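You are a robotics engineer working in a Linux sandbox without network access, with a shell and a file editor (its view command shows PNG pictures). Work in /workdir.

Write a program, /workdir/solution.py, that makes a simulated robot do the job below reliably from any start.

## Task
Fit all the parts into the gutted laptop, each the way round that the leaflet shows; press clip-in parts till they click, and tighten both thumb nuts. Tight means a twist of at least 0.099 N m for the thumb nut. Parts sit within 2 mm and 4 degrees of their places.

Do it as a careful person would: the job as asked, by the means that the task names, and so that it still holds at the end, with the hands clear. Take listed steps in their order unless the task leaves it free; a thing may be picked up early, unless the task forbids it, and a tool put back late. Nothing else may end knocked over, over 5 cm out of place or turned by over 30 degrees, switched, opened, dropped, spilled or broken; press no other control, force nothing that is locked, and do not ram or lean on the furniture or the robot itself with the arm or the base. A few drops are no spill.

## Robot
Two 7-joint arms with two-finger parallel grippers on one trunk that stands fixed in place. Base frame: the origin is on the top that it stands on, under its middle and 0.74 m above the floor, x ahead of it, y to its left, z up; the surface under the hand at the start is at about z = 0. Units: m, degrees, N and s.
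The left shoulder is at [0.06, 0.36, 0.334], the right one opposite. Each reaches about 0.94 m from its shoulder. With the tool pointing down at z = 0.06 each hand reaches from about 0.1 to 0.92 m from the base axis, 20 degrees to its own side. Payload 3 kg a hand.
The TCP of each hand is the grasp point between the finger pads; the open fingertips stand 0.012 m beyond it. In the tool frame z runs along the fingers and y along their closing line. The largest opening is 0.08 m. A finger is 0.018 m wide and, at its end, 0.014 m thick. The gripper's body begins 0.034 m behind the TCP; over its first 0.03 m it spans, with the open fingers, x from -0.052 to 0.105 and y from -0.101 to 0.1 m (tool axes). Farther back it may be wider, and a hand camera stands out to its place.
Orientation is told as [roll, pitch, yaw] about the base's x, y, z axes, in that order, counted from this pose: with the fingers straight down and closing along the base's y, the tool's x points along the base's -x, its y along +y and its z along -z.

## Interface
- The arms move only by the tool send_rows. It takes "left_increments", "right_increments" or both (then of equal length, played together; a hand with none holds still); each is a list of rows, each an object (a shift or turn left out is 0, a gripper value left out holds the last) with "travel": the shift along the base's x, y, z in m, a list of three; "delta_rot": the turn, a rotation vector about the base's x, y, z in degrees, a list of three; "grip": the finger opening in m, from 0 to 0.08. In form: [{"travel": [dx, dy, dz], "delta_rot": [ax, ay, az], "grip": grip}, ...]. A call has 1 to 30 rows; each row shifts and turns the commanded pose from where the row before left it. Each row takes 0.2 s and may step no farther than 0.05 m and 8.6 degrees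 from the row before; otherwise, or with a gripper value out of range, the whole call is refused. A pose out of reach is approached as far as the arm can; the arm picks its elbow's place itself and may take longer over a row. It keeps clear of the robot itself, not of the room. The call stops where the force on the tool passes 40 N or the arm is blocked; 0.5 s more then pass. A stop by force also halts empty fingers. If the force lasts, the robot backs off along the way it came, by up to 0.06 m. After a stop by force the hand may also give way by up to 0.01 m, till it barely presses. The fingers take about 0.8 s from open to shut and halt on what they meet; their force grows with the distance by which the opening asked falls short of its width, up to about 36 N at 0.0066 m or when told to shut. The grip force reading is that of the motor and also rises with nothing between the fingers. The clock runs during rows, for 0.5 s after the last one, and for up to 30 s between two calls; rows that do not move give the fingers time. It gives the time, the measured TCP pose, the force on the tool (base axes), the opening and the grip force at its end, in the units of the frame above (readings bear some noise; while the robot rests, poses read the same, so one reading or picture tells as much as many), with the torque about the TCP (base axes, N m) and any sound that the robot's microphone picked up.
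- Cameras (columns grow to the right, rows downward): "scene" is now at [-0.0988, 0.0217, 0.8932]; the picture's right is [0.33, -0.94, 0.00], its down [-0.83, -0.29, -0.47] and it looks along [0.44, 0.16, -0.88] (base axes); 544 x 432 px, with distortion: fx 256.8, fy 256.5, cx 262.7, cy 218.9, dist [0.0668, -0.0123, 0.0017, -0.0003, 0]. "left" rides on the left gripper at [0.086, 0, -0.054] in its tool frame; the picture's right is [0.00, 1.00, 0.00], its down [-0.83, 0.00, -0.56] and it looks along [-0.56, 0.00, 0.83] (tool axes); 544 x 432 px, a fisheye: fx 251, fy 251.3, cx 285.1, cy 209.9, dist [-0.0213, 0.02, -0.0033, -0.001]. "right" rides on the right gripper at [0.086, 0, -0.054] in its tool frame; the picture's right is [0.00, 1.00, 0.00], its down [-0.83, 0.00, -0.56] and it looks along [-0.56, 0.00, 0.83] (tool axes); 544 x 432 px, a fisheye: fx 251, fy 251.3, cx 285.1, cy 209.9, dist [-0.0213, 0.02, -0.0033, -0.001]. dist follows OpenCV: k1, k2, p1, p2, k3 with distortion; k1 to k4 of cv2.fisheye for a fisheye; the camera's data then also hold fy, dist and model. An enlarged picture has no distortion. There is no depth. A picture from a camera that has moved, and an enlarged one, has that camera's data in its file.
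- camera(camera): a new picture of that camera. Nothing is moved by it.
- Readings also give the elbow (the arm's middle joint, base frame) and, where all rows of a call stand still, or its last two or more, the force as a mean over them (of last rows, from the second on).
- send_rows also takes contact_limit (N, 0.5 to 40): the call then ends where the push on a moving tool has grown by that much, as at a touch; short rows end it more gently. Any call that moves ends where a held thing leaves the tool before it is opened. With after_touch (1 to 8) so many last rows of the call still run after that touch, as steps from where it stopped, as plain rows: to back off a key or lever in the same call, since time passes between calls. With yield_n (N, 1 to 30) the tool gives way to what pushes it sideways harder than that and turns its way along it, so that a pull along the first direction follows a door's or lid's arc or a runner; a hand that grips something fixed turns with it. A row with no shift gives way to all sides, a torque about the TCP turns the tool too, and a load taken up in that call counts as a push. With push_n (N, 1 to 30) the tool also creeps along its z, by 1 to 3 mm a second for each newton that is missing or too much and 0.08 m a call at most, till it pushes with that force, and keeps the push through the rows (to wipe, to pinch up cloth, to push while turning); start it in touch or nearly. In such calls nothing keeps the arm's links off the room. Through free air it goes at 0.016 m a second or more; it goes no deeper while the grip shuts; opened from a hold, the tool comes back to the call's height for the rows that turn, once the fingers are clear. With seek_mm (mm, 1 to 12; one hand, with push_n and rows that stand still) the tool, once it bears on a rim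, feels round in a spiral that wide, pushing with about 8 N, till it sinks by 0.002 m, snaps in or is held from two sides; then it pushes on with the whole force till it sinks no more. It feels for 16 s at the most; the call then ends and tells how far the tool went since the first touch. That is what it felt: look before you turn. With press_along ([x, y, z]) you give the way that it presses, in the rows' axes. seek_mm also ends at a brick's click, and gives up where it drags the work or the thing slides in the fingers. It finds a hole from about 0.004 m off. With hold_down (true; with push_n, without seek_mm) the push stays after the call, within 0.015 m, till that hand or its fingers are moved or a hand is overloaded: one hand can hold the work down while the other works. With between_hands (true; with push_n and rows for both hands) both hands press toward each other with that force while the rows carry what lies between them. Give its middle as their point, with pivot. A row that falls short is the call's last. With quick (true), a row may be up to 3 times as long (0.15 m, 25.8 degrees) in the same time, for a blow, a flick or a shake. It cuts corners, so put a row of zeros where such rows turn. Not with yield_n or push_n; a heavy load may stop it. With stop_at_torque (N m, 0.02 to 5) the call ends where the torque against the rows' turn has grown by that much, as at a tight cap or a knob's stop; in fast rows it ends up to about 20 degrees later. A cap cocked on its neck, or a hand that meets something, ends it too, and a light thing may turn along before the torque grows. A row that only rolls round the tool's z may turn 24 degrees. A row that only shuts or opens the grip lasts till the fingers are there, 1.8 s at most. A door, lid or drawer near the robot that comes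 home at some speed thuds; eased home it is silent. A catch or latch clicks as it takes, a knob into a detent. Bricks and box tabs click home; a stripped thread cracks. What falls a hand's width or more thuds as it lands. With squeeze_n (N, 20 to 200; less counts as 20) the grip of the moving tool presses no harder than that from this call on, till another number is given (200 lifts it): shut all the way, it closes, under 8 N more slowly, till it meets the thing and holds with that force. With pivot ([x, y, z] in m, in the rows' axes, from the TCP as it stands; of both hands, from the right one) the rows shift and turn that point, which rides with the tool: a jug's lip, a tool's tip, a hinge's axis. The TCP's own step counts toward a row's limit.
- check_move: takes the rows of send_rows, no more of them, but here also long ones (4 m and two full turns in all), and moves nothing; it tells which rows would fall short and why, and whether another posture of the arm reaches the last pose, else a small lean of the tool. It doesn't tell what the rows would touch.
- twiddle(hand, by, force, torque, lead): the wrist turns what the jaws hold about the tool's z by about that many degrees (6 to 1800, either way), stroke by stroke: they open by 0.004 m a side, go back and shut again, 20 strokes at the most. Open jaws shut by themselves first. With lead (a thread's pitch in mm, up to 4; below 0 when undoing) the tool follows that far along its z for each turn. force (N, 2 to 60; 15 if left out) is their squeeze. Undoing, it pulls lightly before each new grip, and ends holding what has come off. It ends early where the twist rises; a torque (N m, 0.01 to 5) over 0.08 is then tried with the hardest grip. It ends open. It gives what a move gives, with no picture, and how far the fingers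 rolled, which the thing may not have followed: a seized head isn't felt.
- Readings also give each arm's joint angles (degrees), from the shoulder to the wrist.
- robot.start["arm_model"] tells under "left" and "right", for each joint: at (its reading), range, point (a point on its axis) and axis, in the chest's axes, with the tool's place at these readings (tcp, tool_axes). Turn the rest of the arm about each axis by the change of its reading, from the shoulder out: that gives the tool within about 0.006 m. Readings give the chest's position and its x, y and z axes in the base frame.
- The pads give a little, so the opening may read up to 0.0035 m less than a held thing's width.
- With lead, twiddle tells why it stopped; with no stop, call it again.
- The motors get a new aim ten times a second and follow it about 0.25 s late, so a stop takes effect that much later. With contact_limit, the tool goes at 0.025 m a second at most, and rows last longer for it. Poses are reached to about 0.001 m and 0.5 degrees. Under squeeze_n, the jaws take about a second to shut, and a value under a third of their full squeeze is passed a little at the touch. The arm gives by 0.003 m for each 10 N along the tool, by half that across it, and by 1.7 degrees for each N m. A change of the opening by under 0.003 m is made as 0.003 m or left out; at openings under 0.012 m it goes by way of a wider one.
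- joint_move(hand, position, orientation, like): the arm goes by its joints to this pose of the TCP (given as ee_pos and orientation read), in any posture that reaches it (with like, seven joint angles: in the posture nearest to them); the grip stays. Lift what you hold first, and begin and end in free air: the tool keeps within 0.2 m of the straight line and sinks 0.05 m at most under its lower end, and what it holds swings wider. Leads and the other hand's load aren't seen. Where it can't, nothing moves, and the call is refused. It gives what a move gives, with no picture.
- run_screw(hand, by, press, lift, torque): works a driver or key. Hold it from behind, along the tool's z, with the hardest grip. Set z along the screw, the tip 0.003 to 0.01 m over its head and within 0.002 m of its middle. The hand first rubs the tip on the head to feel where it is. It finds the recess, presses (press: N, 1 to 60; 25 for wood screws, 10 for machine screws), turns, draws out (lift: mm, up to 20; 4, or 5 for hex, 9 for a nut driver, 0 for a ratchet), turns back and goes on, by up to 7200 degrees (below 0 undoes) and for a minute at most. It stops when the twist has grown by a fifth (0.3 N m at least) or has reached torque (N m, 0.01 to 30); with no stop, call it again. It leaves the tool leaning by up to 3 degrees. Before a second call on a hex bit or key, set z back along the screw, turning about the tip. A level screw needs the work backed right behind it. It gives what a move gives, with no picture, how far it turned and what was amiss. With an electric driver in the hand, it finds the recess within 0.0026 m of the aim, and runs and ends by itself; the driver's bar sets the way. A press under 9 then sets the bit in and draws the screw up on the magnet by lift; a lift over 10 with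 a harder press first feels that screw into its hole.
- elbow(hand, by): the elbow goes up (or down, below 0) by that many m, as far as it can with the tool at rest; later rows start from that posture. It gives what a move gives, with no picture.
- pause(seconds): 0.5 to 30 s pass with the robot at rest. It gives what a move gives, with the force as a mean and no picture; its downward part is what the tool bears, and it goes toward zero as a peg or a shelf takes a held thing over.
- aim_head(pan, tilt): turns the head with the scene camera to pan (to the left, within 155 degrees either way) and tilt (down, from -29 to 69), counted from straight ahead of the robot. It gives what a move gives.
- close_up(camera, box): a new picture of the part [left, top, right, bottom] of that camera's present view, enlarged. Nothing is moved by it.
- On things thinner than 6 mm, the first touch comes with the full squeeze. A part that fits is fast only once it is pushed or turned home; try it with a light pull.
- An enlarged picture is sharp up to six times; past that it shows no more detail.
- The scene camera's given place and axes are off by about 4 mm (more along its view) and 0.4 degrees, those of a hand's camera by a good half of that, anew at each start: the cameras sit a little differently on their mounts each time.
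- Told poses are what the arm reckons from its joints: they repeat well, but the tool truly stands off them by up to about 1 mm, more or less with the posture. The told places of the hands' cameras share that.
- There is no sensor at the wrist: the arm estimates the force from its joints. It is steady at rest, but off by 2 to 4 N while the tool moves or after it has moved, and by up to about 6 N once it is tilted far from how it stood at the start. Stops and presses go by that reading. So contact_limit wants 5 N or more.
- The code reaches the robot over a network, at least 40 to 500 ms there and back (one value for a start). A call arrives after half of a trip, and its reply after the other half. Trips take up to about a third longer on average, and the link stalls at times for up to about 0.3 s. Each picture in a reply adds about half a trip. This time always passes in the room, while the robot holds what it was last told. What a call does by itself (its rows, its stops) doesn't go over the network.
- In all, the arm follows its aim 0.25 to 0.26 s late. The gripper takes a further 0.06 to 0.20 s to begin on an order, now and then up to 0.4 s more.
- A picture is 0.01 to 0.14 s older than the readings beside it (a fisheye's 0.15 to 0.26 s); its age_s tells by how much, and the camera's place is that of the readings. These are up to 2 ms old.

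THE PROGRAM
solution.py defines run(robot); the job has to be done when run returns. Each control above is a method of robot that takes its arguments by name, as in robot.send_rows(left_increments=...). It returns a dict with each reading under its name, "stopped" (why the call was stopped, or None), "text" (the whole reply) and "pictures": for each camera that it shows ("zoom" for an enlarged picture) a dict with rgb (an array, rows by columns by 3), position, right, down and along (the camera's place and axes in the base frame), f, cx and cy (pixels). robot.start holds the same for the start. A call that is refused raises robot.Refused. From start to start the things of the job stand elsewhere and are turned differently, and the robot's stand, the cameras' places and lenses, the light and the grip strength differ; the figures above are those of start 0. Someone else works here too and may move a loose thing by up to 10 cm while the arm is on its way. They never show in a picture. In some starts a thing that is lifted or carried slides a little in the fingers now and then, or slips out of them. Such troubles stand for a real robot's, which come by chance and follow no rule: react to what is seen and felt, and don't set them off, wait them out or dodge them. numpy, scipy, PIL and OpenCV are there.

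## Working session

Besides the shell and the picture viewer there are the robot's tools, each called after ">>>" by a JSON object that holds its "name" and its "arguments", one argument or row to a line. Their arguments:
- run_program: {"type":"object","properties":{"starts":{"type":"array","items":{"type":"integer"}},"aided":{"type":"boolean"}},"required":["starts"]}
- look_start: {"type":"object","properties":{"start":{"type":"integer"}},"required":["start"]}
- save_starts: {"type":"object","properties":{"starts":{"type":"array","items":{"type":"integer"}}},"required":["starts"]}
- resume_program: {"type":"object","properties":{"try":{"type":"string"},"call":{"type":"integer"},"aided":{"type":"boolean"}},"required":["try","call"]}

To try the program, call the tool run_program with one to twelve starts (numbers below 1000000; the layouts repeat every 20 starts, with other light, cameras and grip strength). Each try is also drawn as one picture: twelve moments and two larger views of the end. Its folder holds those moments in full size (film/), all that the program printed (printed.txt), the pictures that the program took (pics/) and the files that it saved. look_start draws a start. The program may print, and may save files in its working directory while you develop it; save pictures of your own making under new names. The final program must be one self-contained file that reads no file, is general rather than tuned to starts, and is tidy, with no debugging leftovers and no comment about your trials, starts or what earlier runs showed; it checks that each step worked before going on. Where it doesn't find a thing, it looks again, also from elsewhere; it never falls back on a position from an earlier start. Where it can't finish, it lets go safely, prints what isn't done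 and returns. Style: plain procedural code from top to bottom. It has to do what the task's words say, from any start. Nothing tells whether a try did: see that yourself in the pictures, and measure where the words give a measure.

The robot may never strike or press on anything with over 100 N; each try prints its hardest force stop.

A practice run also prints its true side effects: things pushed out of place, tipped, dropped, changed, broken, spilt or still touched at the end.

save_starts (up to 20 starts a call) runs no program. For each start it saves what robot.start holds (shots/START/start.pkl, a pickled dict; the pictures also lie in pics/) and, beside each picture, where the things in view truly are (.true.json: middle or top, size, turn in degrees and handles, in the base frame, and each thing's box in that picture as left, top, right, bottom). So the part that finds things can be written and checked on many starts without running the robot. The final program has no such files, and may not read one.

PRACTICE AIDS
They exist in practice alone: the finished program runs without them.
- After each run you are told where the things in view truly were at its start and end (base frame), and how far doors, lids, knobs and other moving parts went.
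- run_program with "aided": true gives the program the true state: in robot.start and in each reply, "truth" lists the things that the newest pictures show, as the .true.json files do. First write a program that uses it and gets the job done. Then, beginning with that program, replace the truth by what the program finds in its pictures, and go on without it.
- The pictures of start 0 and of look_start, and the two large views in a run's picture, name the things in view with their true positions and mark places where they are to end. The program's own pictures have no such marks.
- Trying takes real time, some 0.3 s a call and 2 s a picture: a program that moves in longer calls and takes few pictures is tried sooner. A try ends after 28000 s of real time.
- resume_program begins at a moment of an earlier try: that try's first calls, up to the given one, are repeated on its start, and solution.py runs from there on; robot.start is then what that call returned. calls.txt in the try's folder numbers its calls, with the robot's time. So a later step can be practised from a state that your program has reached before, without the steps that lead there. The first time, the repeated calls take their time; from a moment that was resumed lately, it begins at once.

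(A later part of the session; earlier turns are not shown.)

```bash
cd /workdir; cat src/50_finding.py src/60_locating.py
```

```text
# ---------------------------------------------------------------- finding a thing in a picture

def radius(model):
    return max(norm(shape["rim"], axis=1).max() for shape in model)


def paint(model, to_pixels, size):
    """The model's colour and height in each pixel, drawn slice by slice from the bottom up."""
    colour, height, slices = np.full((*size, 3), TABLE, np.uint8), np.full(size, -1.0, np.float32), []
    for k, shape in enumerate(model):
        levels = np.linspace(shape["low"], shape["high"], int(np.ceil((shape["high"] - shape["low"]) / (0.4 * MM))) + 1)
        rims = to_pixels(np.concatenate(np.broadcast_arrays(shape["rim"], levels[:, None, None]), axis=2)[..., :3])
        rims = np.clip(rims * 16, -2 ** 20, 2 ** 20).astype(np.int32)
        if rims.max((0, 1)).min() > 0 and (rims.min((0, 1)) < (16 * size[1], 16 * size[0])).all():
            side = [shape["shade"] * c for c in shape["colour"]]
            slices += [(z, k, rim, shape["colour"] if z == levels[-1] else side) for z, rim in zip(levels, rims)]
    for z, _, rim, tone in sorted(slices, key=lambda s: s[:2]):
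        cv2.fillPoly(colour, [rim], tone, cv2.LINE_8, 4)
        cv2.fillPoly(height, [rim], float(z), cv2.LINE_8, 4)
    return colour, height


def tint_and_light(rgb):
    """The tint as a complex number, which white glare leaves as it is, and the brightness."""
    red, green, blue = np.moveaxis(rgb, -1, 0)
    return red - 0.94 * green + 1j * (blue - 1.01 * green), rgb.mean(-1)


def likeness(view, colour):
    """How much each pixel looks like the colour, in shade or under glare, from 0 to 1."""
    if colour not in view["maps"]:
        tint, light = tint_and_light(view["rgb"][::2, ::2] * arms[view["hand"]]["gain"])
        own_tint, own_light = tint_and_light(np.float32(colour))
        if abs(own_tint) > 20:
            ratio = tint / own_tint
            like = np.exp(-0.5 * (np.angle(ratio) / 0.26) ** 2) * np.clip(2.4 * np.abs(ratio) - 0.5, 0, 1)
        else:
            lighter = np.log((light + 30) / (own_light + 30))
            lighter = np.clip(lighter, -0.1 if colour == DARK else -9, 0 if colour in (STEEL, WHITE) else 9)
            like = np.exp(-0.5 * ((np.abs(tint) / (8 + 0.06 * light)) ** 4 + (lighter / 0.28) ** 2))
        view["maps"][colour] = np.float32(like)
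    return view["maps"][colour]


def stencils(model, pixel):
    """For each colour of the model, and for the ground about it, where it lies when seen from above."""
    half = int(radius(model) / pixel) + 5
    fine = 3 * (2 * half + 1)
    colour, height = paint(model, lambda p: 3 * p[..., :2] / pixel + (fine - 1) / 2, (fine, fine))
    masks = {tone: (colour == tone).all(2) & (height >= 0) for tone in {s["colour"] for s in model} - {HOLE}}
    away = cv2.distanceTransform(np.uint8(height < 0), cv2.DIST_L2, 3)
    masks["ground"] = (away > 3) & (away < 12)
    masks = {tone: cv2.resize(np.float32(mask), None, fx=1 / 3, fy=1 / 3, interpolation=cv2.INTER_AREA) ** 2
             for tone, mask in masks.items()}
    return {tone: mask for tone, mask in masks.items() if mask.sum() > 1}, np.median(height[height >= 0])


def search(kind, view, near, reach, turns=180, fineness=14):
    """The poses within reach of one, at its level, where the picture's colours suit the thing: (score, pose)."""
    model = MODELS[kind]
    pixel = np.clip(radius(model) / fineness, 0.5 * MM, 60 * MM / fineness)
    masks, top = stencils(model, pixel)
    half = len(next(iter(masks.values()))) // 2
    steps = np.arange(-int(reach / pixel) - half - 1, int(reach / pixel) + half + 2) * pixel
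    x, y = np.meshgrid(steps + near[0, 3], steps + near[1, 3])
    grid = np.dstack([x, y, 0 * x + near[2, 3] + top])
    pixels = project(view, grid)
    open_view = sample(1 - view["hidden"], pixels, cv2.INTER_NEAREST)
    blur, maps = 0.25 * pixel * view["f"] / norm(view["pose"][:3, 3] - near[:3, 3]), {}
    for tone in masks:
        image = likeness(view, tone) if tone != "ground" else np.maximum.reduce(
            [likeness(view, TABLE), likeness(view, PINK), likeness(view, DARK) * (kind in CARDS),
             0.25 - 0.25 * likeness(view, model[0]["colour"])])
        maps[tone] = np.where(open_view, sample(cv2.GaussianBlur(image, (0, 0), blur), pixels / 2), np.float32(0.2))
    maps["ground"] = np.maximum(maps["ground"], np.float32(0.6 * in_laptop(grid) * (kind != "laptop")))
    turns = min(turns, ALIKE_AFTER.get(kind, 360) / 2) * (ALIKE_AFTER.get(kind, 360) > 90)
    yaws = heading(near) + np.linspace(-turns, turns, 2 * int(turns * DEGREE * radius(model) / pixel / 2.2) + 1)
    weights = {tone: 2 if tone == "ground" else min(1, mask.sum() / 20) for tone, mask in masks.items()}
    scores = []
    for yaw in yaws:
        spin, total = cv2.getRotationMatrix2D((half, half), -yaw, 1), 0
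        for tone, mask in masks.items():
            share = cv2.matchTemplate(maps[tone], cv2.warpAffine(mask, spin, mask.shape) / mask.sum(), cv2.TM_CCORR)
            total = total + weights[tone] * np.log(np.maximum(share, 0) + 0.02)
        scores.append(np.exp(total / sum(weights.values())))
    best, which = np.max(scores, axis=0), np.argmax(scores, axis=0)
    rows, cols = np.nonzero((best >= cv2.dilate(best, np.ones((half, half), np.uint8))) & (best > 0.25))
    found = [(best[r, c], flat(x[0, c + half], y[r + half, 0], near[2, 3], yaws[which[r, c]]))
             for r, c in zip(rows, cols)]
    return sorted(found, key=lambda f: -f[0])


CHANNELS = np.float32([(0.27, 0.27, 0.27), (1, -0.94, 0), (0, -1.01, 1)]).T     # brightness counts less than tint


def edge_points(model):
    """Points on the upper and lower rims, the way each rim runs there, and whether it is a lower one."""
    found, spacing = [], np.clip(radius(model) / 60, 0.6 * MM, 1.2 * MM)
    for shape in model:
        if shape["sharp"]:
            side = np.roll(shape["rim"], -1, 0) - shape["rim"]
            length = norm(side, axis=1)
            ends = np.cumsum(length)
            count = max(12, int(ends[-1] / spacing))
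            along = (np.arange(count) + 0.5) * ends[-1] / count
            k = np.searchsorted(ends, along)
            way = side[k] / length[k, None]
            xy = shape["rim"][k] + side[k] - way * (ends[k] - along)[:, None]
            for under, z in enumerate([shape["high"]] + [shape["low"]] * int(shape["high"] - shape["low"] > 0.7 * MM)):
                found.append(np.c_[xy, np.full(count, z), way, np.zeros(count), np.full(count, under)])
    return np.vstack(found)


def visible_edges(model, edges, pose, view):
    """The edge points that the view should show, the picture's normal at each, and the step in colour across it."""
    colour, height = paint(model, lambda p: project(view, carry(pose, p)), view["hidden"].shape)
    if "backdrop" in view:
        colour[height < 0] = view["backdrop"][height < 0]
    points, way, under = edges[:, :3], edges[:, 3:6], edges[:, 6] > 0
    pixels = project(view, carry(pose, points))
    along = project(view, carry(pose, points + 0.1 * MM * way)) - pixels
    normal = along[:, ::-1] * (1, -1) / (norm(along, axis=1)[:, None] + 1e-9)
    eye = carry(inv(pose), view["pose"][:3, 3]) - points
    sides = pixels[:, None] + normal[:, None] * np.array([[-2.0], [2.0]])
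    jump = np.diff(sample(colour, sides, cv2.INTER_NEAREST) @ CHANNELS, axis=1)[:, 0]
    shown = (pixels > 5).all(1) & (pixels < np.array(height.shape[::-1]) - 6).all(1) & (norm(jump, axis=1) > 3)
    shown &= ~under | (way[:, 1] * eye[:, 0] - way[:, 0] * eye[:, 1] > 0.05 * eye[:, 2])
    shown &= carry(inv(view["pose"]) @ pose, points)[:, 2] > 0.03
    shown &= sample(height, sides, cv2.INTER_NEAREST).min(1) < points[:, 2] + 0.25 * MM
    shown &= sample(view["hidden"], pixels, cv2.INTER_NEAREST)[:, 0] == 0
    return points[shown], normal[shown], jump[shown], view["f"] / norm(eye[shown], axis=1)


def find_edges(view, pixels, normal, jump, reach):
    """Where along its normal each edge lies in the picture, and how clear it is."""
    reach = np.maximum(reach, 2.0)[:, None]
    span = int(reach.max()) + 3
    offsets = np.arange(-span, span + 1.0)
    line = pixels[:, None] + normal[:, None] * offsets[:, None]
    colours = sum(sample(view["rgb"], line + k * normal[:, None, ::-1] * (1, -1)) for k in (-2, 0, 2)) / 3
    slope = np.gradient(colours * arms[view["hand"]]["gain"] @ CHANNELS, axis=1)
    size = norm(slope, axis=2)
    agree = np.einsum("nsc,nc->ns", slope, jump / norm(jump, axis=1)[:, None]) / (size + 1e-6)
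    peak = (size >= np.roll(size, 1, 1)) & (size > np.roll(size, -1, 1)) & (np.abs(offsets) <= reach)
    score = peak * size / (size + 4) * (1.5 + agree) * np.exp(-0.7 * (offsets / reach) ** 2)
    each, best = np.arange(len(pixels)), np.clip(score.argmax(1), 1, 2 * span - 1)
    a, b, c = (size[each, best + k] for k in (-1, 0, 1))
    shift = offsets[best] + np.clip(0.5 * (a - c) / np.minimum(a - 2 * b + c, -1e-6), -0.5, 0.5)
    clear = (score[each, best] > 0) * b ** 2 / (b ** 2 + 5) * np.where(agree[each, best] > 0, 1, 0.3)
    return pixels + normal * shift[:, None], clear


def fit(model, guess, spread, view, reach):
    """Move the model from a guess until its edges lie on the picture's: (pose, covariance, share of edges found)."""
    edges, pose, firmness = edge_points(model), guess, inv(spread)
    for turn_number in range(9):
        if turn_number % 3 == 0:
            points, normal, jump, scale = visible_edges(model, edges, pose, view)
            if len(points) < 15:
                return guess, spread, 0.0
        span = np.maximum(max(0.4 * MM, reach * 0.68 ** turn_number), 2 / scale)
        target, clear = find_edges(view, project(view, carry(pose, points)), normal, jump, span * scale)
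        trust = clear * min(1, 25 / len(points)) / ((0.1 * MM) ** 2 + (0.4 / scale) ** 2)
        for _ in range(3):
            in_camera = inv(view["pose"]) @ pose
            ahead = carry(in_camera, points)
            miss = ((project(view, carry(pose, points)) - target) * normal).sum(1) / scale
            pull = np.c_[normal, -(normal * ahead[:, :2]).sum(1) / ahead[:, 2]] @ in_camera[:3, :3]
            slope = np.c_[pull, np.cross(points, pull)] * (view["f"] / ahead[:, 2] / scale)[:, None]
            weight = trust / (1 + (miss / (0.45 * span)) ** 2) ** 2
            total = slope.T @ (slope * weight[:, None]) + firmness
            excess = slope.T @ (weight * miss) + firmness @ difference(inv(guess) @ pose)
            pose = pose @ nudge(-np.linalg.solve(total, excess))
    contrast = np.minimum(norm(jump, axis=1), 60)
    return pose, inv(total), np.average(clear * (np.abs(miss) < np.maximum(0.25 * MM, 1 / scale)), weights=contrast)


# ---------------------------------------------------------------- where the things are

laptop = {"fitted": [], "lost": False, "slid": np.zeros(3)}     # also its pose, and its relief seen from above
seen = {}       # for each kind of part, where loose ones seem to be, the surest first: (score, pose)
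step = {"absent": []}       # the step in hand: what has failed where, and how far the part has got
DRIFT = doubt(0.25, 0.2, 0.05, 0.08)        # what a move of the arm adds to the doubt about a thing's pose


def moved(model, pose, sharp=True):
    return [dict(shape, rim=shape["rim"] @ pose[:2, :2].T + pose[:2, 3], low=shape["low"] + pose[2, 3],
                 high=shape["high"] + pose[2, 3], sharp=shape["sharp"] and sharp) for shape in model]


def corners(model):
    return np.vstack([np.c_[shape["rim"], np.full(len(shape["rim"]), shape[level])]
                      for shape in model for level in ("low", "high")])


def levelled(pose, level):
    return flat(pose[0, 3], pose[1, 3], level, heading(pose))


def tilt(pose):
    return np.degrees(np.arccos(min(1, abs(pose[2, 2]))))


def within(kind, pose, point, margin=0.0):
    rim = MODELS[kind][0]["rim"]
    return (np.abs(carry(inv(pose), point)[..., :2]) < rim.max(0) + margin).all(-1)


def in_laptop(point, margin=0.0):
    return "pose" in laptop and within("laptop", laptop["pose"], point, margin)


def add_to_laptop(shapes):
    """Let the laptop's model grow by what has been fitted."""
    MODELS["laptop"] = MODELS["laptop"] + shapes
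    laptop["relief"] = np.maximum(paint(MODELS["laptop"], lambda p: p[..., :2] / MM + 200, (400, 400))[1], 0)


def ground_at(points):
    """The height of the table, or of the laptop and its fitted parts, under each point."""
    return sample(laptop["relief"], carry(inv(laptop["pose"]), points)[:, :2] / MM + 200, cv2.INTER_NEAREST)[:, 0]


def could_lie(kind, pose):
    """Whether a loose part can be here: on the table, and not in the place of a fitted twin."""
    twins = [laptop["pose"] @ place for name, place in laptop["fitted"] if name == kind]
    return pose[0, 3] > room["front"] - 0.02 and room_gap(pose[None, :3, 3])[0] > 0 \
        and all(apart(pose, twin) > 0.015 for twin in twins)


def with_backdrop(view):
    """Note with the view how the laptop alone would look in it."""
    if "backdrop" not in view:
        view["backdrop"] = paint(MODELS["laptop"], lambda p: project(view, carry(laptop["pose"], p)),
                                 view["hidden"].shape)[0]
        view["expected"] = dict(view, rgb=view["backdrop"] / arms[view["hand"]]["gain"], maps={})
    return view


def outline_fit(kind, pose, view, aslant):
    """Fit a thing roughly, lying level or perhaps on something: (share of its edges found, pose)."""
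    reach = max(3 * MM, radius(MODELS[kind]) / 20)
    level, _, share = fit(MODELS[kind], pose, doubt(4, 5, 4 if kind == "main board" else 0.5, 6), view, reach)
    tried = [(share, level)]
    if aslant and share < 0.7:
        for x, y in ((0, 0), (12, 0), (-12, 0), (0, 12), (0, -12)):
            tilted, _, share = fit(MODELS[kind], pose @ frame(axes=turn(x, y)), doubt(4, 5, 8, 6), view, reach)
            tried.append((share - 0.05, tilted))
    return max(tried, key=lambda t: t[0])


def sightings(kind, views, near, reach):
    """Where the views show a loose thing of this kind, on the table or in the laptop, surest first: (score, pose)."""
    level = max(near[2, 3], 0) if near is not None else TRAY if kind in CARDS else 5 * MM * (kind == "main board")
    found = []
    for view, inside in itertools.product(views, (False, True)):
        start = flat(*(view["point"] if near is None else near[:3, 3])[:2], TRAY if inside else level, -90)
        if not inside or in_laptop(start[:3, 3], reach):
            for score, pose in search(kind, view, start, reach, 40 if kind == "laptop" else 180)[:12]:
                if could_lie(kind, pose) and in_laptop(pose[:3, 3]) == inside:
                    usual = search(kind, with_backdrop(view)["expected"], pose, 4 * MM, 5) if inside else []
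                    found.append((score - (usual[0][0] if usual else 0), pose, view))
    checked = []
    for rank, (score, pose, view) in enumerate(sorted(found, key=lambda f: -f[0])[:12]):
        share, pose = outline_fit(kind, pose, view, rank < 3 and "pose" in laptop)
        checked.append((score * share * 0.5 ** sum(apart(pose, place) < 0.012 for place in step["absent"]), pose))
    distinct = []
    for score, pose in sorted(checked, key=lambda f: -f[0]):
        if score > 0.15 and all(apart(pose, better) > 0.015 for _, better in distinct):
            distinct.append((score, pose))
    return distinct


def find_leaflet():
    """Find the leaflet's foot: a strip of light paper, as long as the sheet is wide, with bare table before it."""
    found, bright = [], [np.float32(view["rgb"] @ arms[view["hand"]]["gain"] > 3 * 135) for view in room["views"]]
    for yaw in range(-110, -69):
        axes = flat(room["back"] - 0.26, (room["left"] + room["right"]) / 2, 0, yaw)
        ground = carry(axes, np.dstack(np.meshgrid(np.arange(-1, 1, 0.003), np.arange(-0.2, 0.2, 0.003), 0)))
        table, paper, count = 0, 0, 0.01
        for view, light in zip(room["views"], bright):
            pixels = project(view, ground)
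            shown = sample(1 - view["hidden"], pixels, cv2.INTER_NEAREST) * (ground[..., 0] < room["back"] - 0.05)
            table = np.maximum(table, shown * sample(likeness(view, TABLE), pixels / 2))
            paper, count = paper + shown * sample(light, pixels), count + shown
        strip = int(LEAFLET / 0.003), 3
        score = cv2.blur(table, strip)[:-3] * cv2.blur(paper / count * (1 - table), strip)[3:]
        row, column = np.unravel_index(score.argmax(), score.shape)
        found.append((score.max(), flat(*ground[row + 2, column], yaw)))
    score, foot = max(found, key=lambda f: f[0])
    if score < 0.15:
        raise Trouble("the leaflet is not in sight")
    room["leaflet"] = foot


def take_stock(robot, kinds, turned=0):
    """Survey the table and note where the things of these kinds seem to be."""
    survey(robot, turned)
    if "leaflet" not in room:
        find_leaflet()
    larger = []
    for kind in sorted(kinds, key=lambda k: -radius(MODELS[k])):
        found = [(score * (0.4 if any(within(*thing, pose[:3, 3]) for thing in larger) else 1), pose)
                 for score, pose in sightings(kind, room["views"], None, 0.25)]
        seen[kind] = sorted(found, key=lambda f: -f[0])[:4]
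        larger += [(kind, pose) for _, pose in seen[kind][:1] if kind != "laptop"]


def settle(kind, pose, view):
    """Fit a loose thing closely; where it seems to lie flat on the table or on the tray, use that knowledge."""
    model, eye = MODELS[kind], view["pose"][:3, 3]
    pose, spread, share = fit(model, pose, doubt(3, 4, 3, 4), view, 2.5 * MM)
    tried = [(share - (0.2 if kind == "main board" else 0.35), (pose, spread, share))]
    top = carry(pose, (0, 0, model[0]["high"]))
    levels = [] if in_laptop(pose[:3, 3]) else [0, TRAY] if kind in CARDS else [0]
    for level in np.add(levels, arms[view["hand"]]["level"]):
        x, y, _ = eye + (top - eye) * (eye[2] - level - model[0]["high"]) / (eye[2] - top[2])
        found = fit(model, flat(x, y, level, heading(pose)), doubt(1.5, 0.35, 0.15, 2), view, 1.2 * MM)
        tried.append((found[2] - 0.02 * abs(pose[2, 3] - level) / (MM + 2 * np.sqrt(spread[2, 2])), found))
    return max(tried, key=lambda t: t[0])[1]


def look_over(robot, point, height, reach, turned=0):
    """A view of a point from above, by the handier arm that can get there; None if neither can."""
    for hand in sorted(HANDS, key=lambda h: strain(h, point)):
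        try:
            overlook(robot, hand, point, height, turned)
            return picture_of(robot, hand, point, reach)
        except Trouble as trouble:
            print(f"Looking with the other hand: {trouble}.")
    return None


def strain(hand, point):
    return abs(norm(arms[hand]["points"][0, :2] - point[:2]) - 0.46) + 0.08 * arms[hand]["parked"]


def locate(robot, kind):
    """Find a loose part from close by: where it was last seen, and failing that anywhere on the table."""
    doubtful = []
    if len(step["absent"]) % 3 == 2:
        seen[kind] = []
    for turned, least in ((None, 0.28), (90, 0.17), (-90, 0.17)):
        if turned is not None:
            print(f"Looking all over the table for the {kind}.")
            take_stock(robot, [kind], turned)
            seen[kind] = sorted(seen[kind] + doubtful, key=lambda f: -f[0])[:4]
        while seen[kind]:
            near = seen[kind].pop(0)[1]
            for aside, height in ((0, 0.2), (100, 0.16)):
                view = look_over(robot, near[:3, 3], height, 0.16, aside)
                found = sightings(kind, [with_backdrop(view)], near, 0.13) if view else []
                good = [pose for score, pose in found if score > max(least, 0.7 * found[0][0])]
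                if good:
                    pose = min(good, key=lambda p: apart(p, near))
                    seen[kind] = [(1, pose)] + [(s, p) for s, p in seen[kind] if apart(p, pose) > 0.015]
                    return settle(kind, pose, view)[0], view
                doubtful += found[:1]
    raise Trouble(f"the {kind} is nowhere to be seen")


def find_laptop(robot):
    """Find the laptop anew, by its rim and by whatever is fitted in it; give the view of it."""
    for turned in (0, 90, -90):
        view = look_over(robot, laptop["pose"][:3, 3], OVER_ALL, 0.3, turned)
        if not view:
            continue
        for _, pose in search("laptop", view, levelled(laptop["pose"], 0), 0.13, 40)[:3] + [(0, laptop["pose"])]:
            pose = fit(MODELS["laptop"], pose, doubt(8, 3, 0.3, 3), view, 9 * MM)[0]
            pose, _, share = fit(MODELS["laptop"], pose, doubt(3, 2, 0.3, 1), view, 2.5 * MM)
            if share > 0.5:
                laptop["pose"] = pose
                measure_laptop(look_over(robot, pose[:3, 3], 0.15, 0.15, turned) or view, doubt(2.5, 1, 0.2, 0.6))
                return view
    raise Trouble("the laptop is not to be found")


def measure_laptop(view, spread, covered=()):
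    """Correct the laptop's pose by a view in which it should be near where it was; give the covariance."""
    reach = 2 * np.sqrt(spread[0, 0]) + 0.6 * MM
    pose, unsure, share = fit(MODELS["laptop"] + list(covered), laptop["pose"], spread, view, reach)
    laptop["lost"] = share < 0.27
    if laptop["lost"]:
        raise Trouble("the laptop is not where it was")
    laptop["pose"] = pose
    return unsure


def calibrate(robot, hand):
    """View the laptop from several sides, feel its floor, and work out how the camera truly sits on the hand."""
    spots = carry(laptop["pose"], np.array([(85, -70, 0), (85, 35, 0), (-15, 35, 0), (-44, -70, 0)]) * MM)
    spot = min(spots, key=lambda point: strain(hand, point) + (not has_way(hand, upright(*point[:2], 0.03, 0))) / 10)
    plain, place, views = bearing_of(hand, spot), laptop["pose"], []
    for aside, height, ahead in ((0, 0.25, 0.05), (30, 0.15, 0.06), (80, 0.09, -0.02), (150, 0.12, -0.04),
                                 (-40, 0.12, -0.05), (-160, 0.12, -0.04), (-80, 0.09, -0.02), (0, 0.075, 0)):
        pose = upright(*carry(flat(*spot[:2], height, plain + aside), (-ahead, 0, 0)), plain + aside)
        if has_way(hand, pose):
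            go(robot, hand, [pose])
            views.append(picture_of(robot, hand, spot, 0.16))
    above = go(robot, hand, [upright(*spot[:2], CRUISE, plain + aside) for aside in (0, 45, -45, 90, -90)])
    grip(robot, hand, 0)
    floor = raised(above, 10 * MM + TIP - CRUISE)
    glide(robot, hand, raised(floor, 0.022))
    level = lower(robot, hand, raised(floor, -4 * MM), steer=False) - 4 * MM
    glide(robot, hand, above)
    grip(robot, hand, 0.08)
    views.append(picture_of(robot, hand, spot, 0.16))
    place, mount, laptop["lost"] = levelled(place, level), np.eye(4), True
    if abs(level) > 3 * MM:
        raise Trouble(f"the {hand} hand does not feel the laptop's floor")
    coarse, fine = doubt(6, 4, 0.4, 1), doubt(2, 2, 0.4, 0.5)
    for spread, reach in ((coarse, 9 * MM), (fine, 2.5 * MM), (fine, MM)):
        measured = []
        for view in views:
            view["pose"] = view["told"] @ mount
            pose, unsure, share = fit(MODELS["laptop"], place, spread, view, reach)
            if share > 0.3:
                measured.append((view["told"], inv(view["pose"]) @ pose, inv(np.linalg.cholesky(unsure + DRIFT))))

        def misses(x):
            truly = place @ flat(x[6], x[7], 0, x[8] / DEGREE)
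            return np.concatenate([x[:6] / (5 * MM, 5 * MM, 5 * MM, 0.006, 0.006, 0.006)] + [
                scale @ difference(inv(told @ nudge(x[:6]) @ relative) @ truly) for told, relative, scale in measured])

        x = least_squares(misses, np.zeros(9), loss="soft_l1", x_scale=MM).x
        place, mount = place @ flat(x[6], x[7], 0, x[8] / DEGREE), nudge(x[:6])
    if len(measured) < max(3, len(views) - 2) or share < 0.3:
        raise Trouble(f"the {hand} camera does not see the laptop where it was")
    arms[hand].update(mount=mount, level=level, true=True)
    laptop.update(pose=place, lost=False)
```

```bash
cd /workdir; cat src/70_handling.py
```

```text
# ---------------------------------------------------------------- choosing how to take a part

LEANS = (0, 15, -15, 28, -24, -33, 38, 46)      # how the tool may lean over the table, the mildest first


def spare_depth(kind, tip):
    """By how much fingertips may stay over their aim and still hold the part."""
    return min(4, SIDES.get(kind, MODELS[kind][0]["high"] / MM) - tip - 1) * MM


def grips(kind):
    """Each way to hold a part while it is fitted: the tool's pose on the part, the width, how early to let go."""
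    leans = LEANS[:1 if kind == "thumb nut" else 3 if kind in CARDS else 4]
    for rank, (x, y, line, width, tip, early) in enumerate(GRIPS[kind]):
        for flip, lean in itertools.product((0, 180), leans):
            tool = flat(x * MM, y * MM, tip * MM, flip + 90 * (line == "x"))
            yield {"cost": 2 * min(rank, 1) + rank / 2 + abs(lean) / 5, "exact": True, "early": early * MM,
                   "tool": tool @ tips_at(4 * MM * np.sign(lean), 0, 0, 0, lean), "spare": spare_depth(kind, tip),
                   "width": width * MM, "opening": (width + (8 if kind == "main board" else 12)) * MM}


def rough_grips(kind):
    """Ways to hold a part just to move it: leaning, by its very end, or with one finger sweeping it to the other."""
    for x, y, wide, deep, tip in HANDLES[kind]:
        small, thin = max(wide, deep) < 21 and len(HANDLES[kind]) == 1, kind in CARDS
        for yaw, lean, (along, aside) in itertools.product(
                range(0, 360, 15), LEANS[:3] if thin else LEANS,
                ((0, 0), (0.5, 0), (-0.5, 0), (1, 0), (-1, 0), (0, 0.5), (0, -0.5), (0, 1), (0, -1))):
            shares = np.abs(turn(z=yaw)[:2, :2]) * (wide, deep) * MM
            (length, width), facing = shares.sum(1), shares[0, int(45 < yaw % 180 < 135)]
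            askew = 0 if kind in ROUND else 45 - abs(yaw % 90 - 45)
            reach = max(0, facing - length / 2 - (0.012 if length > 0.06 else 2 * MM if lean or thin else -2 * MM))
            if kind in ROUND:
                width, reach = wide * MM, 3 * MM
            most_askew = (45 * small if not along else 0) + 15 * (length < 0.06)
            if width < 0.069 and not (thin and aside) and askew <= most_askew:
                slack = abs(aside) * (0.068 - width)
                tool = flat(x * MM, y * MM, tip * MM, yaw) @ tips_at(
                    along * reach + 4 * MM * np.sign(lean), np.sign(aside) * slack / 2, 0, 0, lean)
                yield {"cost": abs(lean) / 10 + 3 * along ** 2 + 4 * abs(aside) + askew / 10, "exact": False,
                       "tool": tool, "spare": spare_depth(kind, tip), "width": width, "opening": width + 0.012 + slack}


def touches(kind, leans):
    """Ways to set the shut fingertips on a thing's top."""
    x, y, top, wide, deep = np.array(TOPS[kind]) * MM
    for yaw, lean, dx, dy in itertools.product(range(0, 360, 30), leans, (0, 1, -1), (0, 1, -1)):
        yield {"cost": abs(lean) / 8 + 3 * abs(dx) + 3 * abs(dy), "spare": 0, "opening": 0,
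               "tool": tips_at(x + dx * wide, y + dy * deep, top, yaw, lean)}


def for_either_hand(holds):
    return sorted(((hold["cost"] + 0.5 * arms[hand]["parked"], hand, hold) for hold in holds for hand in HANDS),
                  key=lambda option: option[0])


def narrowed(kind, options):
    """The same options for a part that lies among other things, with the fingers barely open as well."""
    margin = (2.4 if kind in HEMMED_IN else 4) * MM
    narrow = [(cost + 1.5, hand, dict(hold, opening=hold["width"] + margin)) for cost, hand, hold in options
              if hold["opening"] < hold["width"] + 0.013]
    return sorted(options + narrow, key=lambda option: option[0])


def variants(kind, pose):
    return [pose @ flat(0, 0, 0, spin) for spin in range(0, 360, ALIKE_AFTER.get(kind, 360))]


def undersides(tool, opening):
    """Points under the open fingertips, and under the hand's body where that comes as low."""
    tips = [(x, side * (opening / 2 + y), TIP) for x in (-0.008, 0, 0.008) for y in (0, 0.004, 0.008, 0.013)
            for side in (1, -1)]
    body = carry(tool, HAND_BALLS[:9, :3])[:, None] + HAND_BALLS[:9, 3, None, None] * np.array(
        [(0, 0, -1), (0.7, 0, -0.7), (-0.7, 0, -0.7), (0, 0.7, -0.7), (0, -0.7, -0.7)])
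    return np.vstack([carry(tool, tips), body.reshape(-1, 3)])


def effort(hand, pose, hover, opening):
    """How awkward it is to come down to a pose; infinite where the hand cannot."""
    gap = hand_gap(pose, opening)
    joints = next(postures(hand, hover, pose, spare=0), None) if gap > 0 else None
    if joints is None:
        return np.inf
    beyond = np.maximum(0, [(abs(joints[0]) - 100) / 10, (50 - joints[3]) / 10, (joints[3] - 160) / 8, 8 - gap / MM])
    return abs(joints[4]) / 50 + abs(joints[6] + 45) / 300 + beyond.sum()


def setback(hand, tool):
    """The cost of a pose of the tool for being like those that have failed in this step."""
    misses = [(who, difference(inv(tool) @ failed)) for who, failed in step["failed"]]
    return sum((3 + 3 * (who == hand)) * max(0, 1 - norm(miss[:3]) / 0.04 - norm(miss[3:]) / 0.8)
               for who, miss in misses)


def hindrance(kind, part, hold, view):
    """The cost of what is under the hand in a grip, as far as it is known or seen."""
    tool = part @ hold["tool"]
    points = undersides(tool, hold["opening"])
    blocked = (ground_at(points) + laptop["pose"][2, 3] - points[:, 2])[in_laptop(points)].max(initial=0)
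    cost = blocked / MM + 10 * (blocked > hold["spare"] + MM)
    low = points[(points[:, 2] < 0.018) & ~within(kind, part, points, 3 * MM)]
    if view and len(low) and part[2, 3] < 5 * MM:
        bare = sample(likeness(view, TABLE), project(view, low * (1, 1, 0)) / 2, beyond=0.5)
        cost += step["wary"] * np.sum(1 - np.minimum(1, 2 * bare))
    return cost


def seatings(kind, seat, pose):
    """The grips with which each hand can set the part in its seat, with the laptop at this pose: (cost, hand, grip)."""
    found = []
    for cost, hand, hold in for_either_hand(grips(kind)):
        tool = pose @ seat @ hold["tool"]
        cost += effort(hand, tool, at_height(tool, CRUISE), hold["width"] + 4 * MM) + setback(hand, tool) / 2
        if np.isfinite(cost) and arms[hand]["true"]:
            found.append((cost, hand, hold))
    return sorted(found, key=lambda option: option[0])


def best_plan(kind, parts, options, view=None, limit=np.inf):
    """The cheapest of the options (cost, hand, grip) on any of the part's like poses: (cost, hand, part, grip)."""
    best = limit, None, None, None
    for (cost, hand, hold), part in itertools.product(options, parts):
        tool = part @ hold["tool"]
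        if cost < best[0] - 0.3:
            cost += hindrance(kind, part, hold, view) + setback(hand, tool)
        if cost < best[0] - 0.3:
            cost += effort(hand, tool, backed(tool, CRUISE), hold["opening"])
        if cost < best[0] - 0.3 and has_way(hand, backed(tool, CRUISE), tool):
            best = cost, hand, part, hold
    return best


def cramped_grip(kind, part, view):
    """The grip that leaves the arm most room in a narrow place, with the way there: (hand, grip), or None."""
    found = []
    for cost, hand, hold in for_either_hand(rough_grips(kind)):
        tool = part @ hold["tool"]
        gap = min(hand_gap(tool, hold["opening"]), 0.012)
        if gap > 3 * MM and hindrance(kind, part, hold, view) < 8:
            for least, joints in odd_postures(hand, backed(tool, tool[2, 3] + 0.026), tool):
                if least > 4 * MM and balls(hand, joints)[:, 0].min() > room["front"] - 0.14:
                    found.append((cost + setback(hand, tool) - min(gap, least) / MM, hand, hold, joints))
    for _, hand, hold, joints in sorted(found, key=lambda f: f[0])[:12]:
        way = winding_route(hand, joints)
        if way:
            return hand, dict(hold, way=way)
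    return None


def clear_place(robot, hand, kind, part, hold, options):
    """A pose on the bare table where this hand can lay the part, and from which it can then be fitted; or None."""
    low, high = corners(MODELS[kind]).min(0), corners(MODELS[kind]).max(0)
    foot = np.array(list(itertools.product(*np.linspace(low, high, 7).T[:2], [0])))
    middle = np.mean([arms[h]["points"][0, 1] for h in (hand, options[0][1])])
    areas = [np.array([0.38, y, 0]) for y in np.arange(room["right"] + 0.2, room["left"] - 0.15, 0.2)]
    ends = np.array([part, laptop["pose"] @ step["seat"]])[:, :3, 3]
    for area in sorted(areas, key=lambda a: abs(a[1] - middle) + norm(a - ends, axis=1).sum())[:6]:
        view = None if in_laptop(area, -0.05) else look_over(robot, area, OVER_ALL, 0.3)
        if not view:
            continue
        grid = np.dstack(np.meshgrid(*[np.arange(-0.3, 0.3, 0.004)] * 2, 0)) + area
        table = (likeness(view, TABLE) > 0.3) & (view["hidden"][::2, ::2] == 0)
        bare = sample(np.uint8(table), project(view, grid) / 2)
        away = 0.004 * cv2.distanceTransform(np.pad(cv2.medianBlur(bare, 3), 1), cv2.DIST_L2, 3)[1:-1, 1:-1]
        spots, places = sorted(grid[::7, ::7][away[::7, ::7] > 0.03], key=lambda s: norm(s - area)), []
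        for spot, yaw in itertools.product(spots, range(0, 360, 45)):
            place = flat(spot[0], spot[1], arms[hand]["level"], yaw) @ frame(-foot.mean(0))
            covered = carry(place, foot)
            if sample(away, (covered - grid[0, 0])[:, :2] / 0.004).min() > 0.025 and elbow_room(covered) > 0.04:
                places.append(place)
        for place in places[:300]:
            if best_plan(kind, [place], [(0, hand, hold)], view, 3)[1] \
                    and best_plan(kind, [place], options, view, options[0][0] + 3)[1]:
                return place
    return None


# ---------------------------------------------------------------- taking and setting down a part

def view_of(robot, hand, kind, pose):
    middle = carry(pose, corners(MODELS[kind]).mean(0))
    return with_backdrop(picture_of(robot, hand, middle, 1.15 * radius(MODELS[kind]) + 0.012))


def pick(robot, hand, kind, part, hold):
    """Look at the part from above and from the grip's own side, close on it, and lift it."""
    def aim(height):
        tool = part @ hold["tool"]
        return backed(tool, tool[2, 3] + height)

    step["failed"].append((hand, aim(0)))
    hover = backed(aim(0), CRUISE + 0.01)
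    if "way" in hold:
        wind_in(robot, hand, hold["way"])
    else:
        go(robot, hand, [at_height(hover @ frame((-ahead, 0, 0)), hover[2, 3]) for ahead in (0.06, 0.03, 0, -0.03)])
    grip(robot, hand, hold["opening"] + 0.02)
    view = view_of(robot, hand, kind, part)
    part, spread, share = settle(kind, part, view)
    if share < 0.35 or not search(kind, view, part, 2 * MM, 2):
        step["failed"][-1] = None, aim(0)
        step["absent"].append(part)
        raise Trouble(f"the {kind} is not where it was")
    if "way" not in hold:
        go(robot, hand, [backed(aim(0), CRUISE)], aim(0))
    glide(robot, hand, aim(0.026), pace=0.015)
    lower(robot, hand, aim(0.016), 10 * MM)
    part, spread, share = fit(MODELS[kind], part, spread + DRIFT, view_of(robot, hand, kind, part), 1.5 * MM)
    if share < 0.3 and hold["exact"]:
        raise Trouble(f"the {kind} is not where it was")
    grip(robot, hand, hold["opening"])
    if lower(robot, hand, aim(0), 3.5 * MM) > hold["spare"]:
        step["wary"] *= 4
        raise Trouble(f"the fingers met something on their way to the {kind}")
    grip(robot, hand, hold["width"] + 1.5 * MM)
    grip(robot, hand, hold["width"] - 2 * MM)
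    gap = grip(robot, hand, 0)
    if gap < 5 * MM or hold["exact"] and not -4.5 * MM < gap - hold["width"] < 1.5 * MM:
        grip(robot, hand, hold["opening"])
        raise Trouble(f"the fingers did not close on the {kind}")
    in_hand = inv(tool_pose(hand)) @ part
    rim = carry(in_hand, corners(MODELS[kind]))
    rim = rim[np.argmax(rim @ np.array(list(itertools.product((-1, 1), repeat=3))).T, axis=0)]
    arms[hand]["load"] = dict(hold, kind=kind, taken=in_hand, pose=in_hand, home=tool_pose(hand), gap=gap,
                              balls=np.c_[rim, np.full(8, 4 * MM)])
    seen[kind].pop(0)
    glide(robot, hand, backed(tool_pose(hand), tool_pose(hand)[2, 3] + 0.012), pace=0.004)
    rise(robot, hand)
    check_load(robot, hand)
    step["failed"].pop()


def play(in_hand, *sigmas):
    """The covariance of a held part's pose, from millimetres and degrees along the tool's axes at the fingertips."""
    back, arm = in_hand[:3, :3].T, np.cross(np.eye(3), in_hand[:3, 3] - (0, 0, TIP))
    change = np.block([[back, -back @ arm], [0 * back, back]]) * np.multiply(sigmas, [MM] * 3 + [DEGREE] * 3)
    return change @ change.T


def holding(hand):
    load = arms[hand]["load"]
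    return load is not None and now[hand + "_finger_gap"] > max(2 * MM, load["gap"] - (4 * MM if load["exact"] else 1))


def check_load(robot, hand):
    """See how the part sits in the fingers: as it was taken, shifted by their closing, or slid."""
    load, tool = arms[hand]["load"], tool_pose(hand)
    if not holding(hand):
        raise Trouble(f"the {load['kind']} has slipped out")
    if not load["exact"]:
        return
    view, tried = view_of(robot, hand, load["kind"], tool @ load["taken"]), []
    for sigmas, reach, handicap in (((0.15, 0.3, 0.15, 0.5, 0.3, 0.4), 0.7, 0), ((0.2, 0.8, 0.4, 3, 0.5, 1.5), 2, 0.07),
                                    ((1.5, 0.8, 3, 3, 8, 1.5), 4, 0.25)):
        pose, _, share = fit(MODELS[load["kind"]], tool @ load["taken"], play(load["taken"], *sigmas), view, reach * MM)
        tried.append((share - handicap, handicap, inv(tool) @ pose))
    share, changed, load["pose"] = max(tried, key=lambda t: t[0])
    if share < 0.25 or tilt(load["tool"] @ load["pose"]) > 7:
        raise Trouble(f"the {load['kind']} has slid too far in the fingers")
    if changed:
        load["taken"] = load["pose"]


def check_laptop(robot, hand, point, spread, covered=()):
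    """Measure the laptop's pose from where the hand is; give the covariance."""
    camera, load = carry(tool_pose(hand), CAMERA[:3, 3]), arms[hand]["load"]
    view = picture_of(robot, hand, point + 0.3 * (camera - point) * (1, 1, 0), 0.12)
    for shape in MODELS[load["kind"]][:3] if load else []:
        hide(view, carry(tool_pose(hand) @ load["pose"], corners([shape])), 5)
    return measure_laptop(view, spread, covered)


def set_in(robot, hand, seat, resting):
    """Carry the held part over its seat, line it up by sight, and lower it till it rests; give how high it stays."""
    load = arms[hand]["load"]

    def aim(height):
        tool = laptop["pose"] @ seat @ inv(load["pose"])
        askew = np.degrees(np.arcsin(tool[2, 1])) * (load["kind"] in CARDS)
        return raised(tool @ frame((0, 0, TIP), turn(x=askew)) @ frame((0, 0, -TIP)), height)

    def line_up(unsure):
        check_load(robot, hand)
        return check_laptop(robot, hand, (laptop["pose"] @ seat)[:3, 3], unsure) + DRIFT

    step["failed"].append((hand, laptop["pose"] @ seat @ load["tool"]))
    go(robot, hand, [at_height(aim(0), CRUISE)], aim(0))
    unsure = line_up(doubt(1.5, 0.6, 0.15, 0.3))
    glide(robot, hand, aim(0.03), pace=0.01)
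    lower(robot, hand, aim(0.022), 4 * MM)
    unsure = line_up(unsure)
    lower(robot, hand, aim(0.011), 4 * MM)
    for x, y in np.array([(0, 0), (0, 0), (0.8, 0), (-0.8, 0), (0, 0.8), (0, -0.8)]) * MM:
        unsure = line_up(unsure)
        lower(robot, hand, frame((x, y, 0)) @ aim(max(4 * MM, resting + 1.5 * MM)), 1.5 * MM)
        left = lower(robot, hand, aim(load["early"]), 1.5 * MM, steer=False) + load["early"]
        if left < resting:
            return left
        glide(robot, hand, raised(tool_pose(hand), 0.013 - left), pace=0.004)
    laptop["lost"] = True
    raise Trouble(f"the {load['kind']} does not go into its place")


def let_go(robot, hand, room_to_open):
    grip(robot, hand, max(0.015, arms[hand]["load"]["width"] + 2 * room_to_open))
    arms[hand]["load"] = None
    glide(robot, hand, raised(tool_pose(hand), 0.018), pace=0.006)


def lay_down(robot, hand, tool):
    """Lower the held part till it stands, with the tool at this pose, and leave it there."""
    load = arms[hand]["load"]
    go(robot, hand, [backed(tool, CRUISE)], tool)
    glide(robot, hand, backed(tool, tool[2, 3] + 0.016), pace=0.01)
    lower(robot, hand, tool)
    seen[load["kind"]].insert(0, (1, tool_pose(hand) @ load["pose"]))
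    let_go(robot, hand, 4 * MM)


def come_down(robot, kind, pose, holds):
    """Bring a hand's shut fingertips just over their place in the handiest of these holds: (hand, the tool's pose)."""
    _, hand, _, hold = best_plan(kind, [pose], for_either_hand(holds))
    if not hand:
        raise Trouble(f"no hand can touch the {kind}")
    tool = pose @ hold["tool"]
    step["failed"].append((hand, tool))
    go(robot, hand, [backed(tool, CRUISE)], tool)
    grip(robot, hand, 0)
    glide(robot, hand, backed(tool, tool[2, 3] + 0.014), pace=0.015)
    lower(robot, hand, backed(tool, tool[2, 3] + 6 * MM), 4 * MM)
    return hand, tool


def press(robot, kind, place):
    """Press a part in its place; tell whether it is home."""
    hand, tool = come_down(robot, kind, laptop["pose"] @ place, touches(kind, LEANS[:4]))
    rest = force(hand)
    lower(robot, hand, raised(tool, -2.5 * MM), steer=False)
    gap = push(robot, hand, rest, 32 if kind in CLIP_IN else 12, step["heard"]) - tool[2, 3]
    glide(robot, hand, backed(tool, tool[2, 3] + 0.02), pace=0.01)
    return snapped(step["heard"]) if kind in CLIP_IN else gap < 1.5 * MM


def elbow_room(points):
    """How far the nearest of these points is from the room's things, the arms' feet and the table's edge."""
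    feet = np.array([arms[hand]["points"][0, :2] for hand in HANDS])
    return min(room_gap(points).min(), norm(points[:, None, :2] - feet, axis=2).min() - 0.09,
               points[:, 0].min() - room["front"])


def crowding(points):
    """How badly a part with these corners is hemmed in."""
    return -elbow_room(points) - elbow_room(points.mean(0, keepdims=True)) + 0.1 * in_laptop(points, 0.01).any()


def draw_out(robot, kind, part):
    """Bear on a part that cannot be gripped where it lies and draw it toward the open table."""
    hand, tool = come_down(robot, kind, part, touches(kind, LEANS))
    rim, shifts = carry(part, corners(MODELS[kind])), [turn(z=way) @ (0.05, 0, 0) for way in range(0, 360, 20)]
    lower(robot, hand, raised(tool, -2.5 * MM), steer=False)
    for shift in sorted(shifts, key=lambda s: crowding(rim + s))[:6]:
        joints = solve(hand, frame(shift) @ tool, posture(hand))
        if joints is not None and min(hand_gap(frame(share * shift) @ tool, 0) for share in (0.2, 0.5, 1)) > 0:
            send(robot, hand, rows_to(hand, frame(shift) @ tool_pose(hand), 3 * MM), push_n=10, press_along=[0, 0, -1])
            break
    send(robot, hand, [{"travel": [0, 0, 6 * MM]}] * 3)
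    rise(robot, hand)


def sweeps(kind, part, view):
    """Ways for the end of a speaker to push a part out over bare table: (cost, its pose, the shift)."""
    rim = carry(part, corners(MODELS[kind]))
    for way, side, far in itertools.product(range(0, 360, 5), (0, 180), (0.07, 0.11, 0.15)):
        ahead = turn(z=way)[:, 0]
        behind = ((rim - part[:3, 3]) @ ahead).min() - 0.018
        start = flat(*(part[:3, 3] + behind * ahead), way + side) @ frame((0, 0.013, 1.5 * MM))
        both = np.vstack([rim, carry(start, corners(MODELS["speaker"]))])
        swept = np.vstack([both + share * far * ahead for share in np.linspace(0, 1, 8)])
        if elbow_room(swept) > 2 * MM and not in_laptop(swept, 4 * MM).any():
            ground = swept[~within(kind, part, swept, 4 * MM)] * (1, 1, 0)
            bare = sample(likeness(view, TABLE), project(view, ground) / 2, beyond=0.5) > 0.2
            yield 50 * crowding(rim + far * ahead) - 10 * bare.mean(), start, far * ahead


def rake_plan(kind, part, view, speaker, sight):
    """The best sweep for which a hand can take the speaker by its other end: (hand, its pose, grip, start, shift)."""
    ends, plans = [g for g in rough_grips("speaker") if g["tool"][1, 3] > 0.02 and g["opening"] < 0.04], []
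    for (cost, start, shift), (more, hand, hold) in itertools.product(sweeps(kind, part, view), for_either_hand(ends)):
        low = np.array([point for point in undersides(start @ hold["tool"], 0.025) if point[2] < 0.035])
        near = sum(in_laptop(np.vstack([low, low + shift]), margin * MM).any() for margin in range(1, 7))
        if near < 6:
            plans.append((cost + more + near + setback(hand, start @ hold["tool"]), hand, hold, start, shift))
    for _, hand, hold, start, shift in sorted(plans, key=lambda plan: plan[0]):
        first, last = start @ hold["tool"], frame(shift) @ start @ hold["tool"]
        if hand_gap(first, 0.025) > 0 and has_way(hand, backed(first, CRUISE), first, last, backed(last, CRUISE)):
            pose = best_plan("speaker", variants("speaker", speaker), [(0, hand, hold)], sight)[2]
            if pose is not None:
                return hand, pose, hold, start, shift
    raise Trouble(f"the {kind} lies out of reach")


def rake_out(robot, kind, part, view):
    """Push a small part that no finger can reach toward the open table with a speaker, and put that back."""
    hand, speaker, hold, start, shift = rake_plan(kind, part, view, *locate(robot, "speaker"))
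    pick(robot, hand, "speaker", speaker, hold)
    tool = start @ hold["tool"]
    step["failed"].append((hand, tool))
    go(robot, hand, [backed(tool, CRUISE)], tool, frame(shift) @ tool)
    glide(robot, hand, backed(tool, tool[2, 3] + 0.016), pace=0.01)
    if lower(robot, hand, tool) > 3 * MM:
        raise Trouble(f"the speaker does not get down beside the {kind}")
    seen[kind].insert(0, (1, frame(shift) @ part))
    glide(robot, hand, frame(shift) @ tool, pace=0.005)
    glide(robot, hand, frame(0.9 * shift) @ tool, pace=0.005)
    lay_down(robot, hand, arms[hand]["load"]["home"])


def hooks(way):
    """Ways to set the shut fingertips inside the laptop's wall that leads when it slides this way."""
    wall = np.abs(turn(z=way)[:2, 0]) @ MODELS["laptop"][0]["rim"].max(0)
    for aside, flip in itertools.product((0.019, -0.019), (0, 180)):
        yield {"cost": 0, "spare": 0, "opening": 0,
               "tool": flat(0, 0, 0, way) @ tips_at(wall - 0.016, aside, 0.014, flip)}


def slide_laptop(robot, steps):
    """Slide the laptop a little, over bare table, where that makes the seats of these steps easier to reach."""
    view, start = find_laptop(robot), laptop["pose"]
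    rim = carry(start, edge_points([block(0, 0, 345, 235, 0, 0, FLOOR)])[::10, :3])

    def hardship(shift):
        swept = np.vstack([rim + share * shift for share in (0.5, 1)])
        bare = sample(likeness(view, TABLE), project(view, swept[~in_laptop(swept, 0.008)]) / 2) if shift.any() else 1
        costs = [seatings(kind, seat, frame(shift) @ start) for kind, seat in steps]
        return sum(c[0][0] if c else 30 for c in costs) + 25 * np.sum(bare < 0.15) / len(rim) \
            + 100 * (elbow_room(rim + shift) < min(0.005, elbow_room(rim)))

    best = hardship(np.zeros(3)) - 2, None, None
    for way, far in itertools.product(range(0, 360, 90), (SLIDE, 0.6 * SLIDE)):
        shift = turn(z=heading(start) + way) @ (far, 0, 0)
        holds = [hold for hold in hooks(way) if hand_gap(frame(1.1 * shift) @ start @ hold["tool"], 0) > 0]
        farther = norm(laptop["slid"] + shift) > 1.1 * SLIDE
        if (not farther or apart(frame(shift) @ start, laptop["home"]) < SLIDE) \
                and best_plan("laptop", [start], for_either_hand(holds), None, 6)[1]:
            best = min(best, (hardship(shift) + 15 * farther, shift, holds), key=lambda option: option[0])
    _, shift, holds = best
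    if holds:
        hand, tool = come_down(robot, "laptop", start, holds)
        if lower(robot, hand, tool) > 2 * MM:
            raise Trouble("the fingers do not get behind the laptop's wall")
        laptop["lost"], way = True, shift / norm(shift)
        for _ in range(8):
            gone = (tool_pose(hand) - tool)[:3, 3] @ way - 4 * MM
            if gone < norm(shift) - 3 * MM:
                send(robot, hand, rows_to(hand, frame((norm(shift) - gone) * way) @ tool_pose(hand), 2 * MM) + [{}])
        laptop["slid"] += gone * way
        send(robot, hand, [{"travel": (-2 * MM * way).tolist()}] * (1 if now["stopped"] else 4))
        rise(robot, hand)
        find_laptop(robot)


def screw_down(robot, hand, left):
    """Run the nut down its stud, of which so much is left, and tighten it; tell whether the twist was reached."""
    send(robot, hand, [{"delta_rot": [0, 0, -10]}] * 9)
    arms[hand]["load"], to_go = None, 360 * (left / PITCH + 2)
    while to_go > 0 and not now["stopped"]:
        now.update(robot.twiddle(hand=hand, by=float(np.clip(to_go, 120, 720)), lead=PITCH / MM, torque=TIGHT))
        to_go -= max(now["fingers rolled"], 120)
    reached = "torque" in str(now["stopped"])
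    now.update(robot.twiddle(hand=hand, by=120, lead=PITCH / MM, torque=1.25 * TIGHT, force=36))
    reached = reached or "torque" in str(now["stopped"])
    glide(robot, hand, raised(tool_pose(hand), 0.018), pace=0.006)
    return reached


def tighten_again(robot, seat, place):
    """Come down over a nut that stands on its stud and go on turning it; tell whether the twist was reached."""
    nut = laptop["pose"] @ frame(place[:3, 3])
    _, hand, _, hold = best_plan("thumb nut", [nut], for_either_hand(grips("thumb nut")))
    if not hand:
        raise Trouble("no hand reaches the thumb nut")
    tool = nut @ hold["tool"]
    go(robot, hand, [at_height(tool, CRUISE)], tool)
    grip(robot, hand, hold["width"] + 8 * MM)
    lower(robot, hand, tool)
    return screw_down(robot, hand, max(0, place[2, 3] - seat[2, 3]))


def inspect(robot, hand, kind, seat, over):
    """Where the part lies in the laptop, if that is in its seat and about so far over it; else None."""
    point, expected = (laptop["pose"] @ seat)[:3, 3], raised(seat, over)
    for turned in heading(tool_pose(hand)) - bearing_of(hand, point) + np.array([0, 120]):
        overlook(robot, hand, point, 0.1, turned)
        grip(robot, hand, 0.06)
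        check_laptop(robot, hand, point, doubt(1.2, 0.6, 0.15, 0.3), moved(MODELS[kind], expected, False))
        view = view_of(robot, hand, kind, laptop["pose"] @ expected)
        tried = [fit(MODELS[kind], laptop["pose"] @ raised(expected, more), doubt(1.5, 0.7, 1.5, 2), view, 2 * MM)
                 for more in ((0, 3 * MM, 6 * MM) if kind == "thumb nut" else (0,))]
        pose, _, share = max(tried, key=lambda t: t[2] - 20 * t[0][2, 3])
        place = inv(laptop["pose"]) @ pose
        if share > 0.42 and apart(place, seat) < 1.7 * MM and abs(heading(place)) < 3.5 and tilt(place) < 6:
            return place
    return None
```

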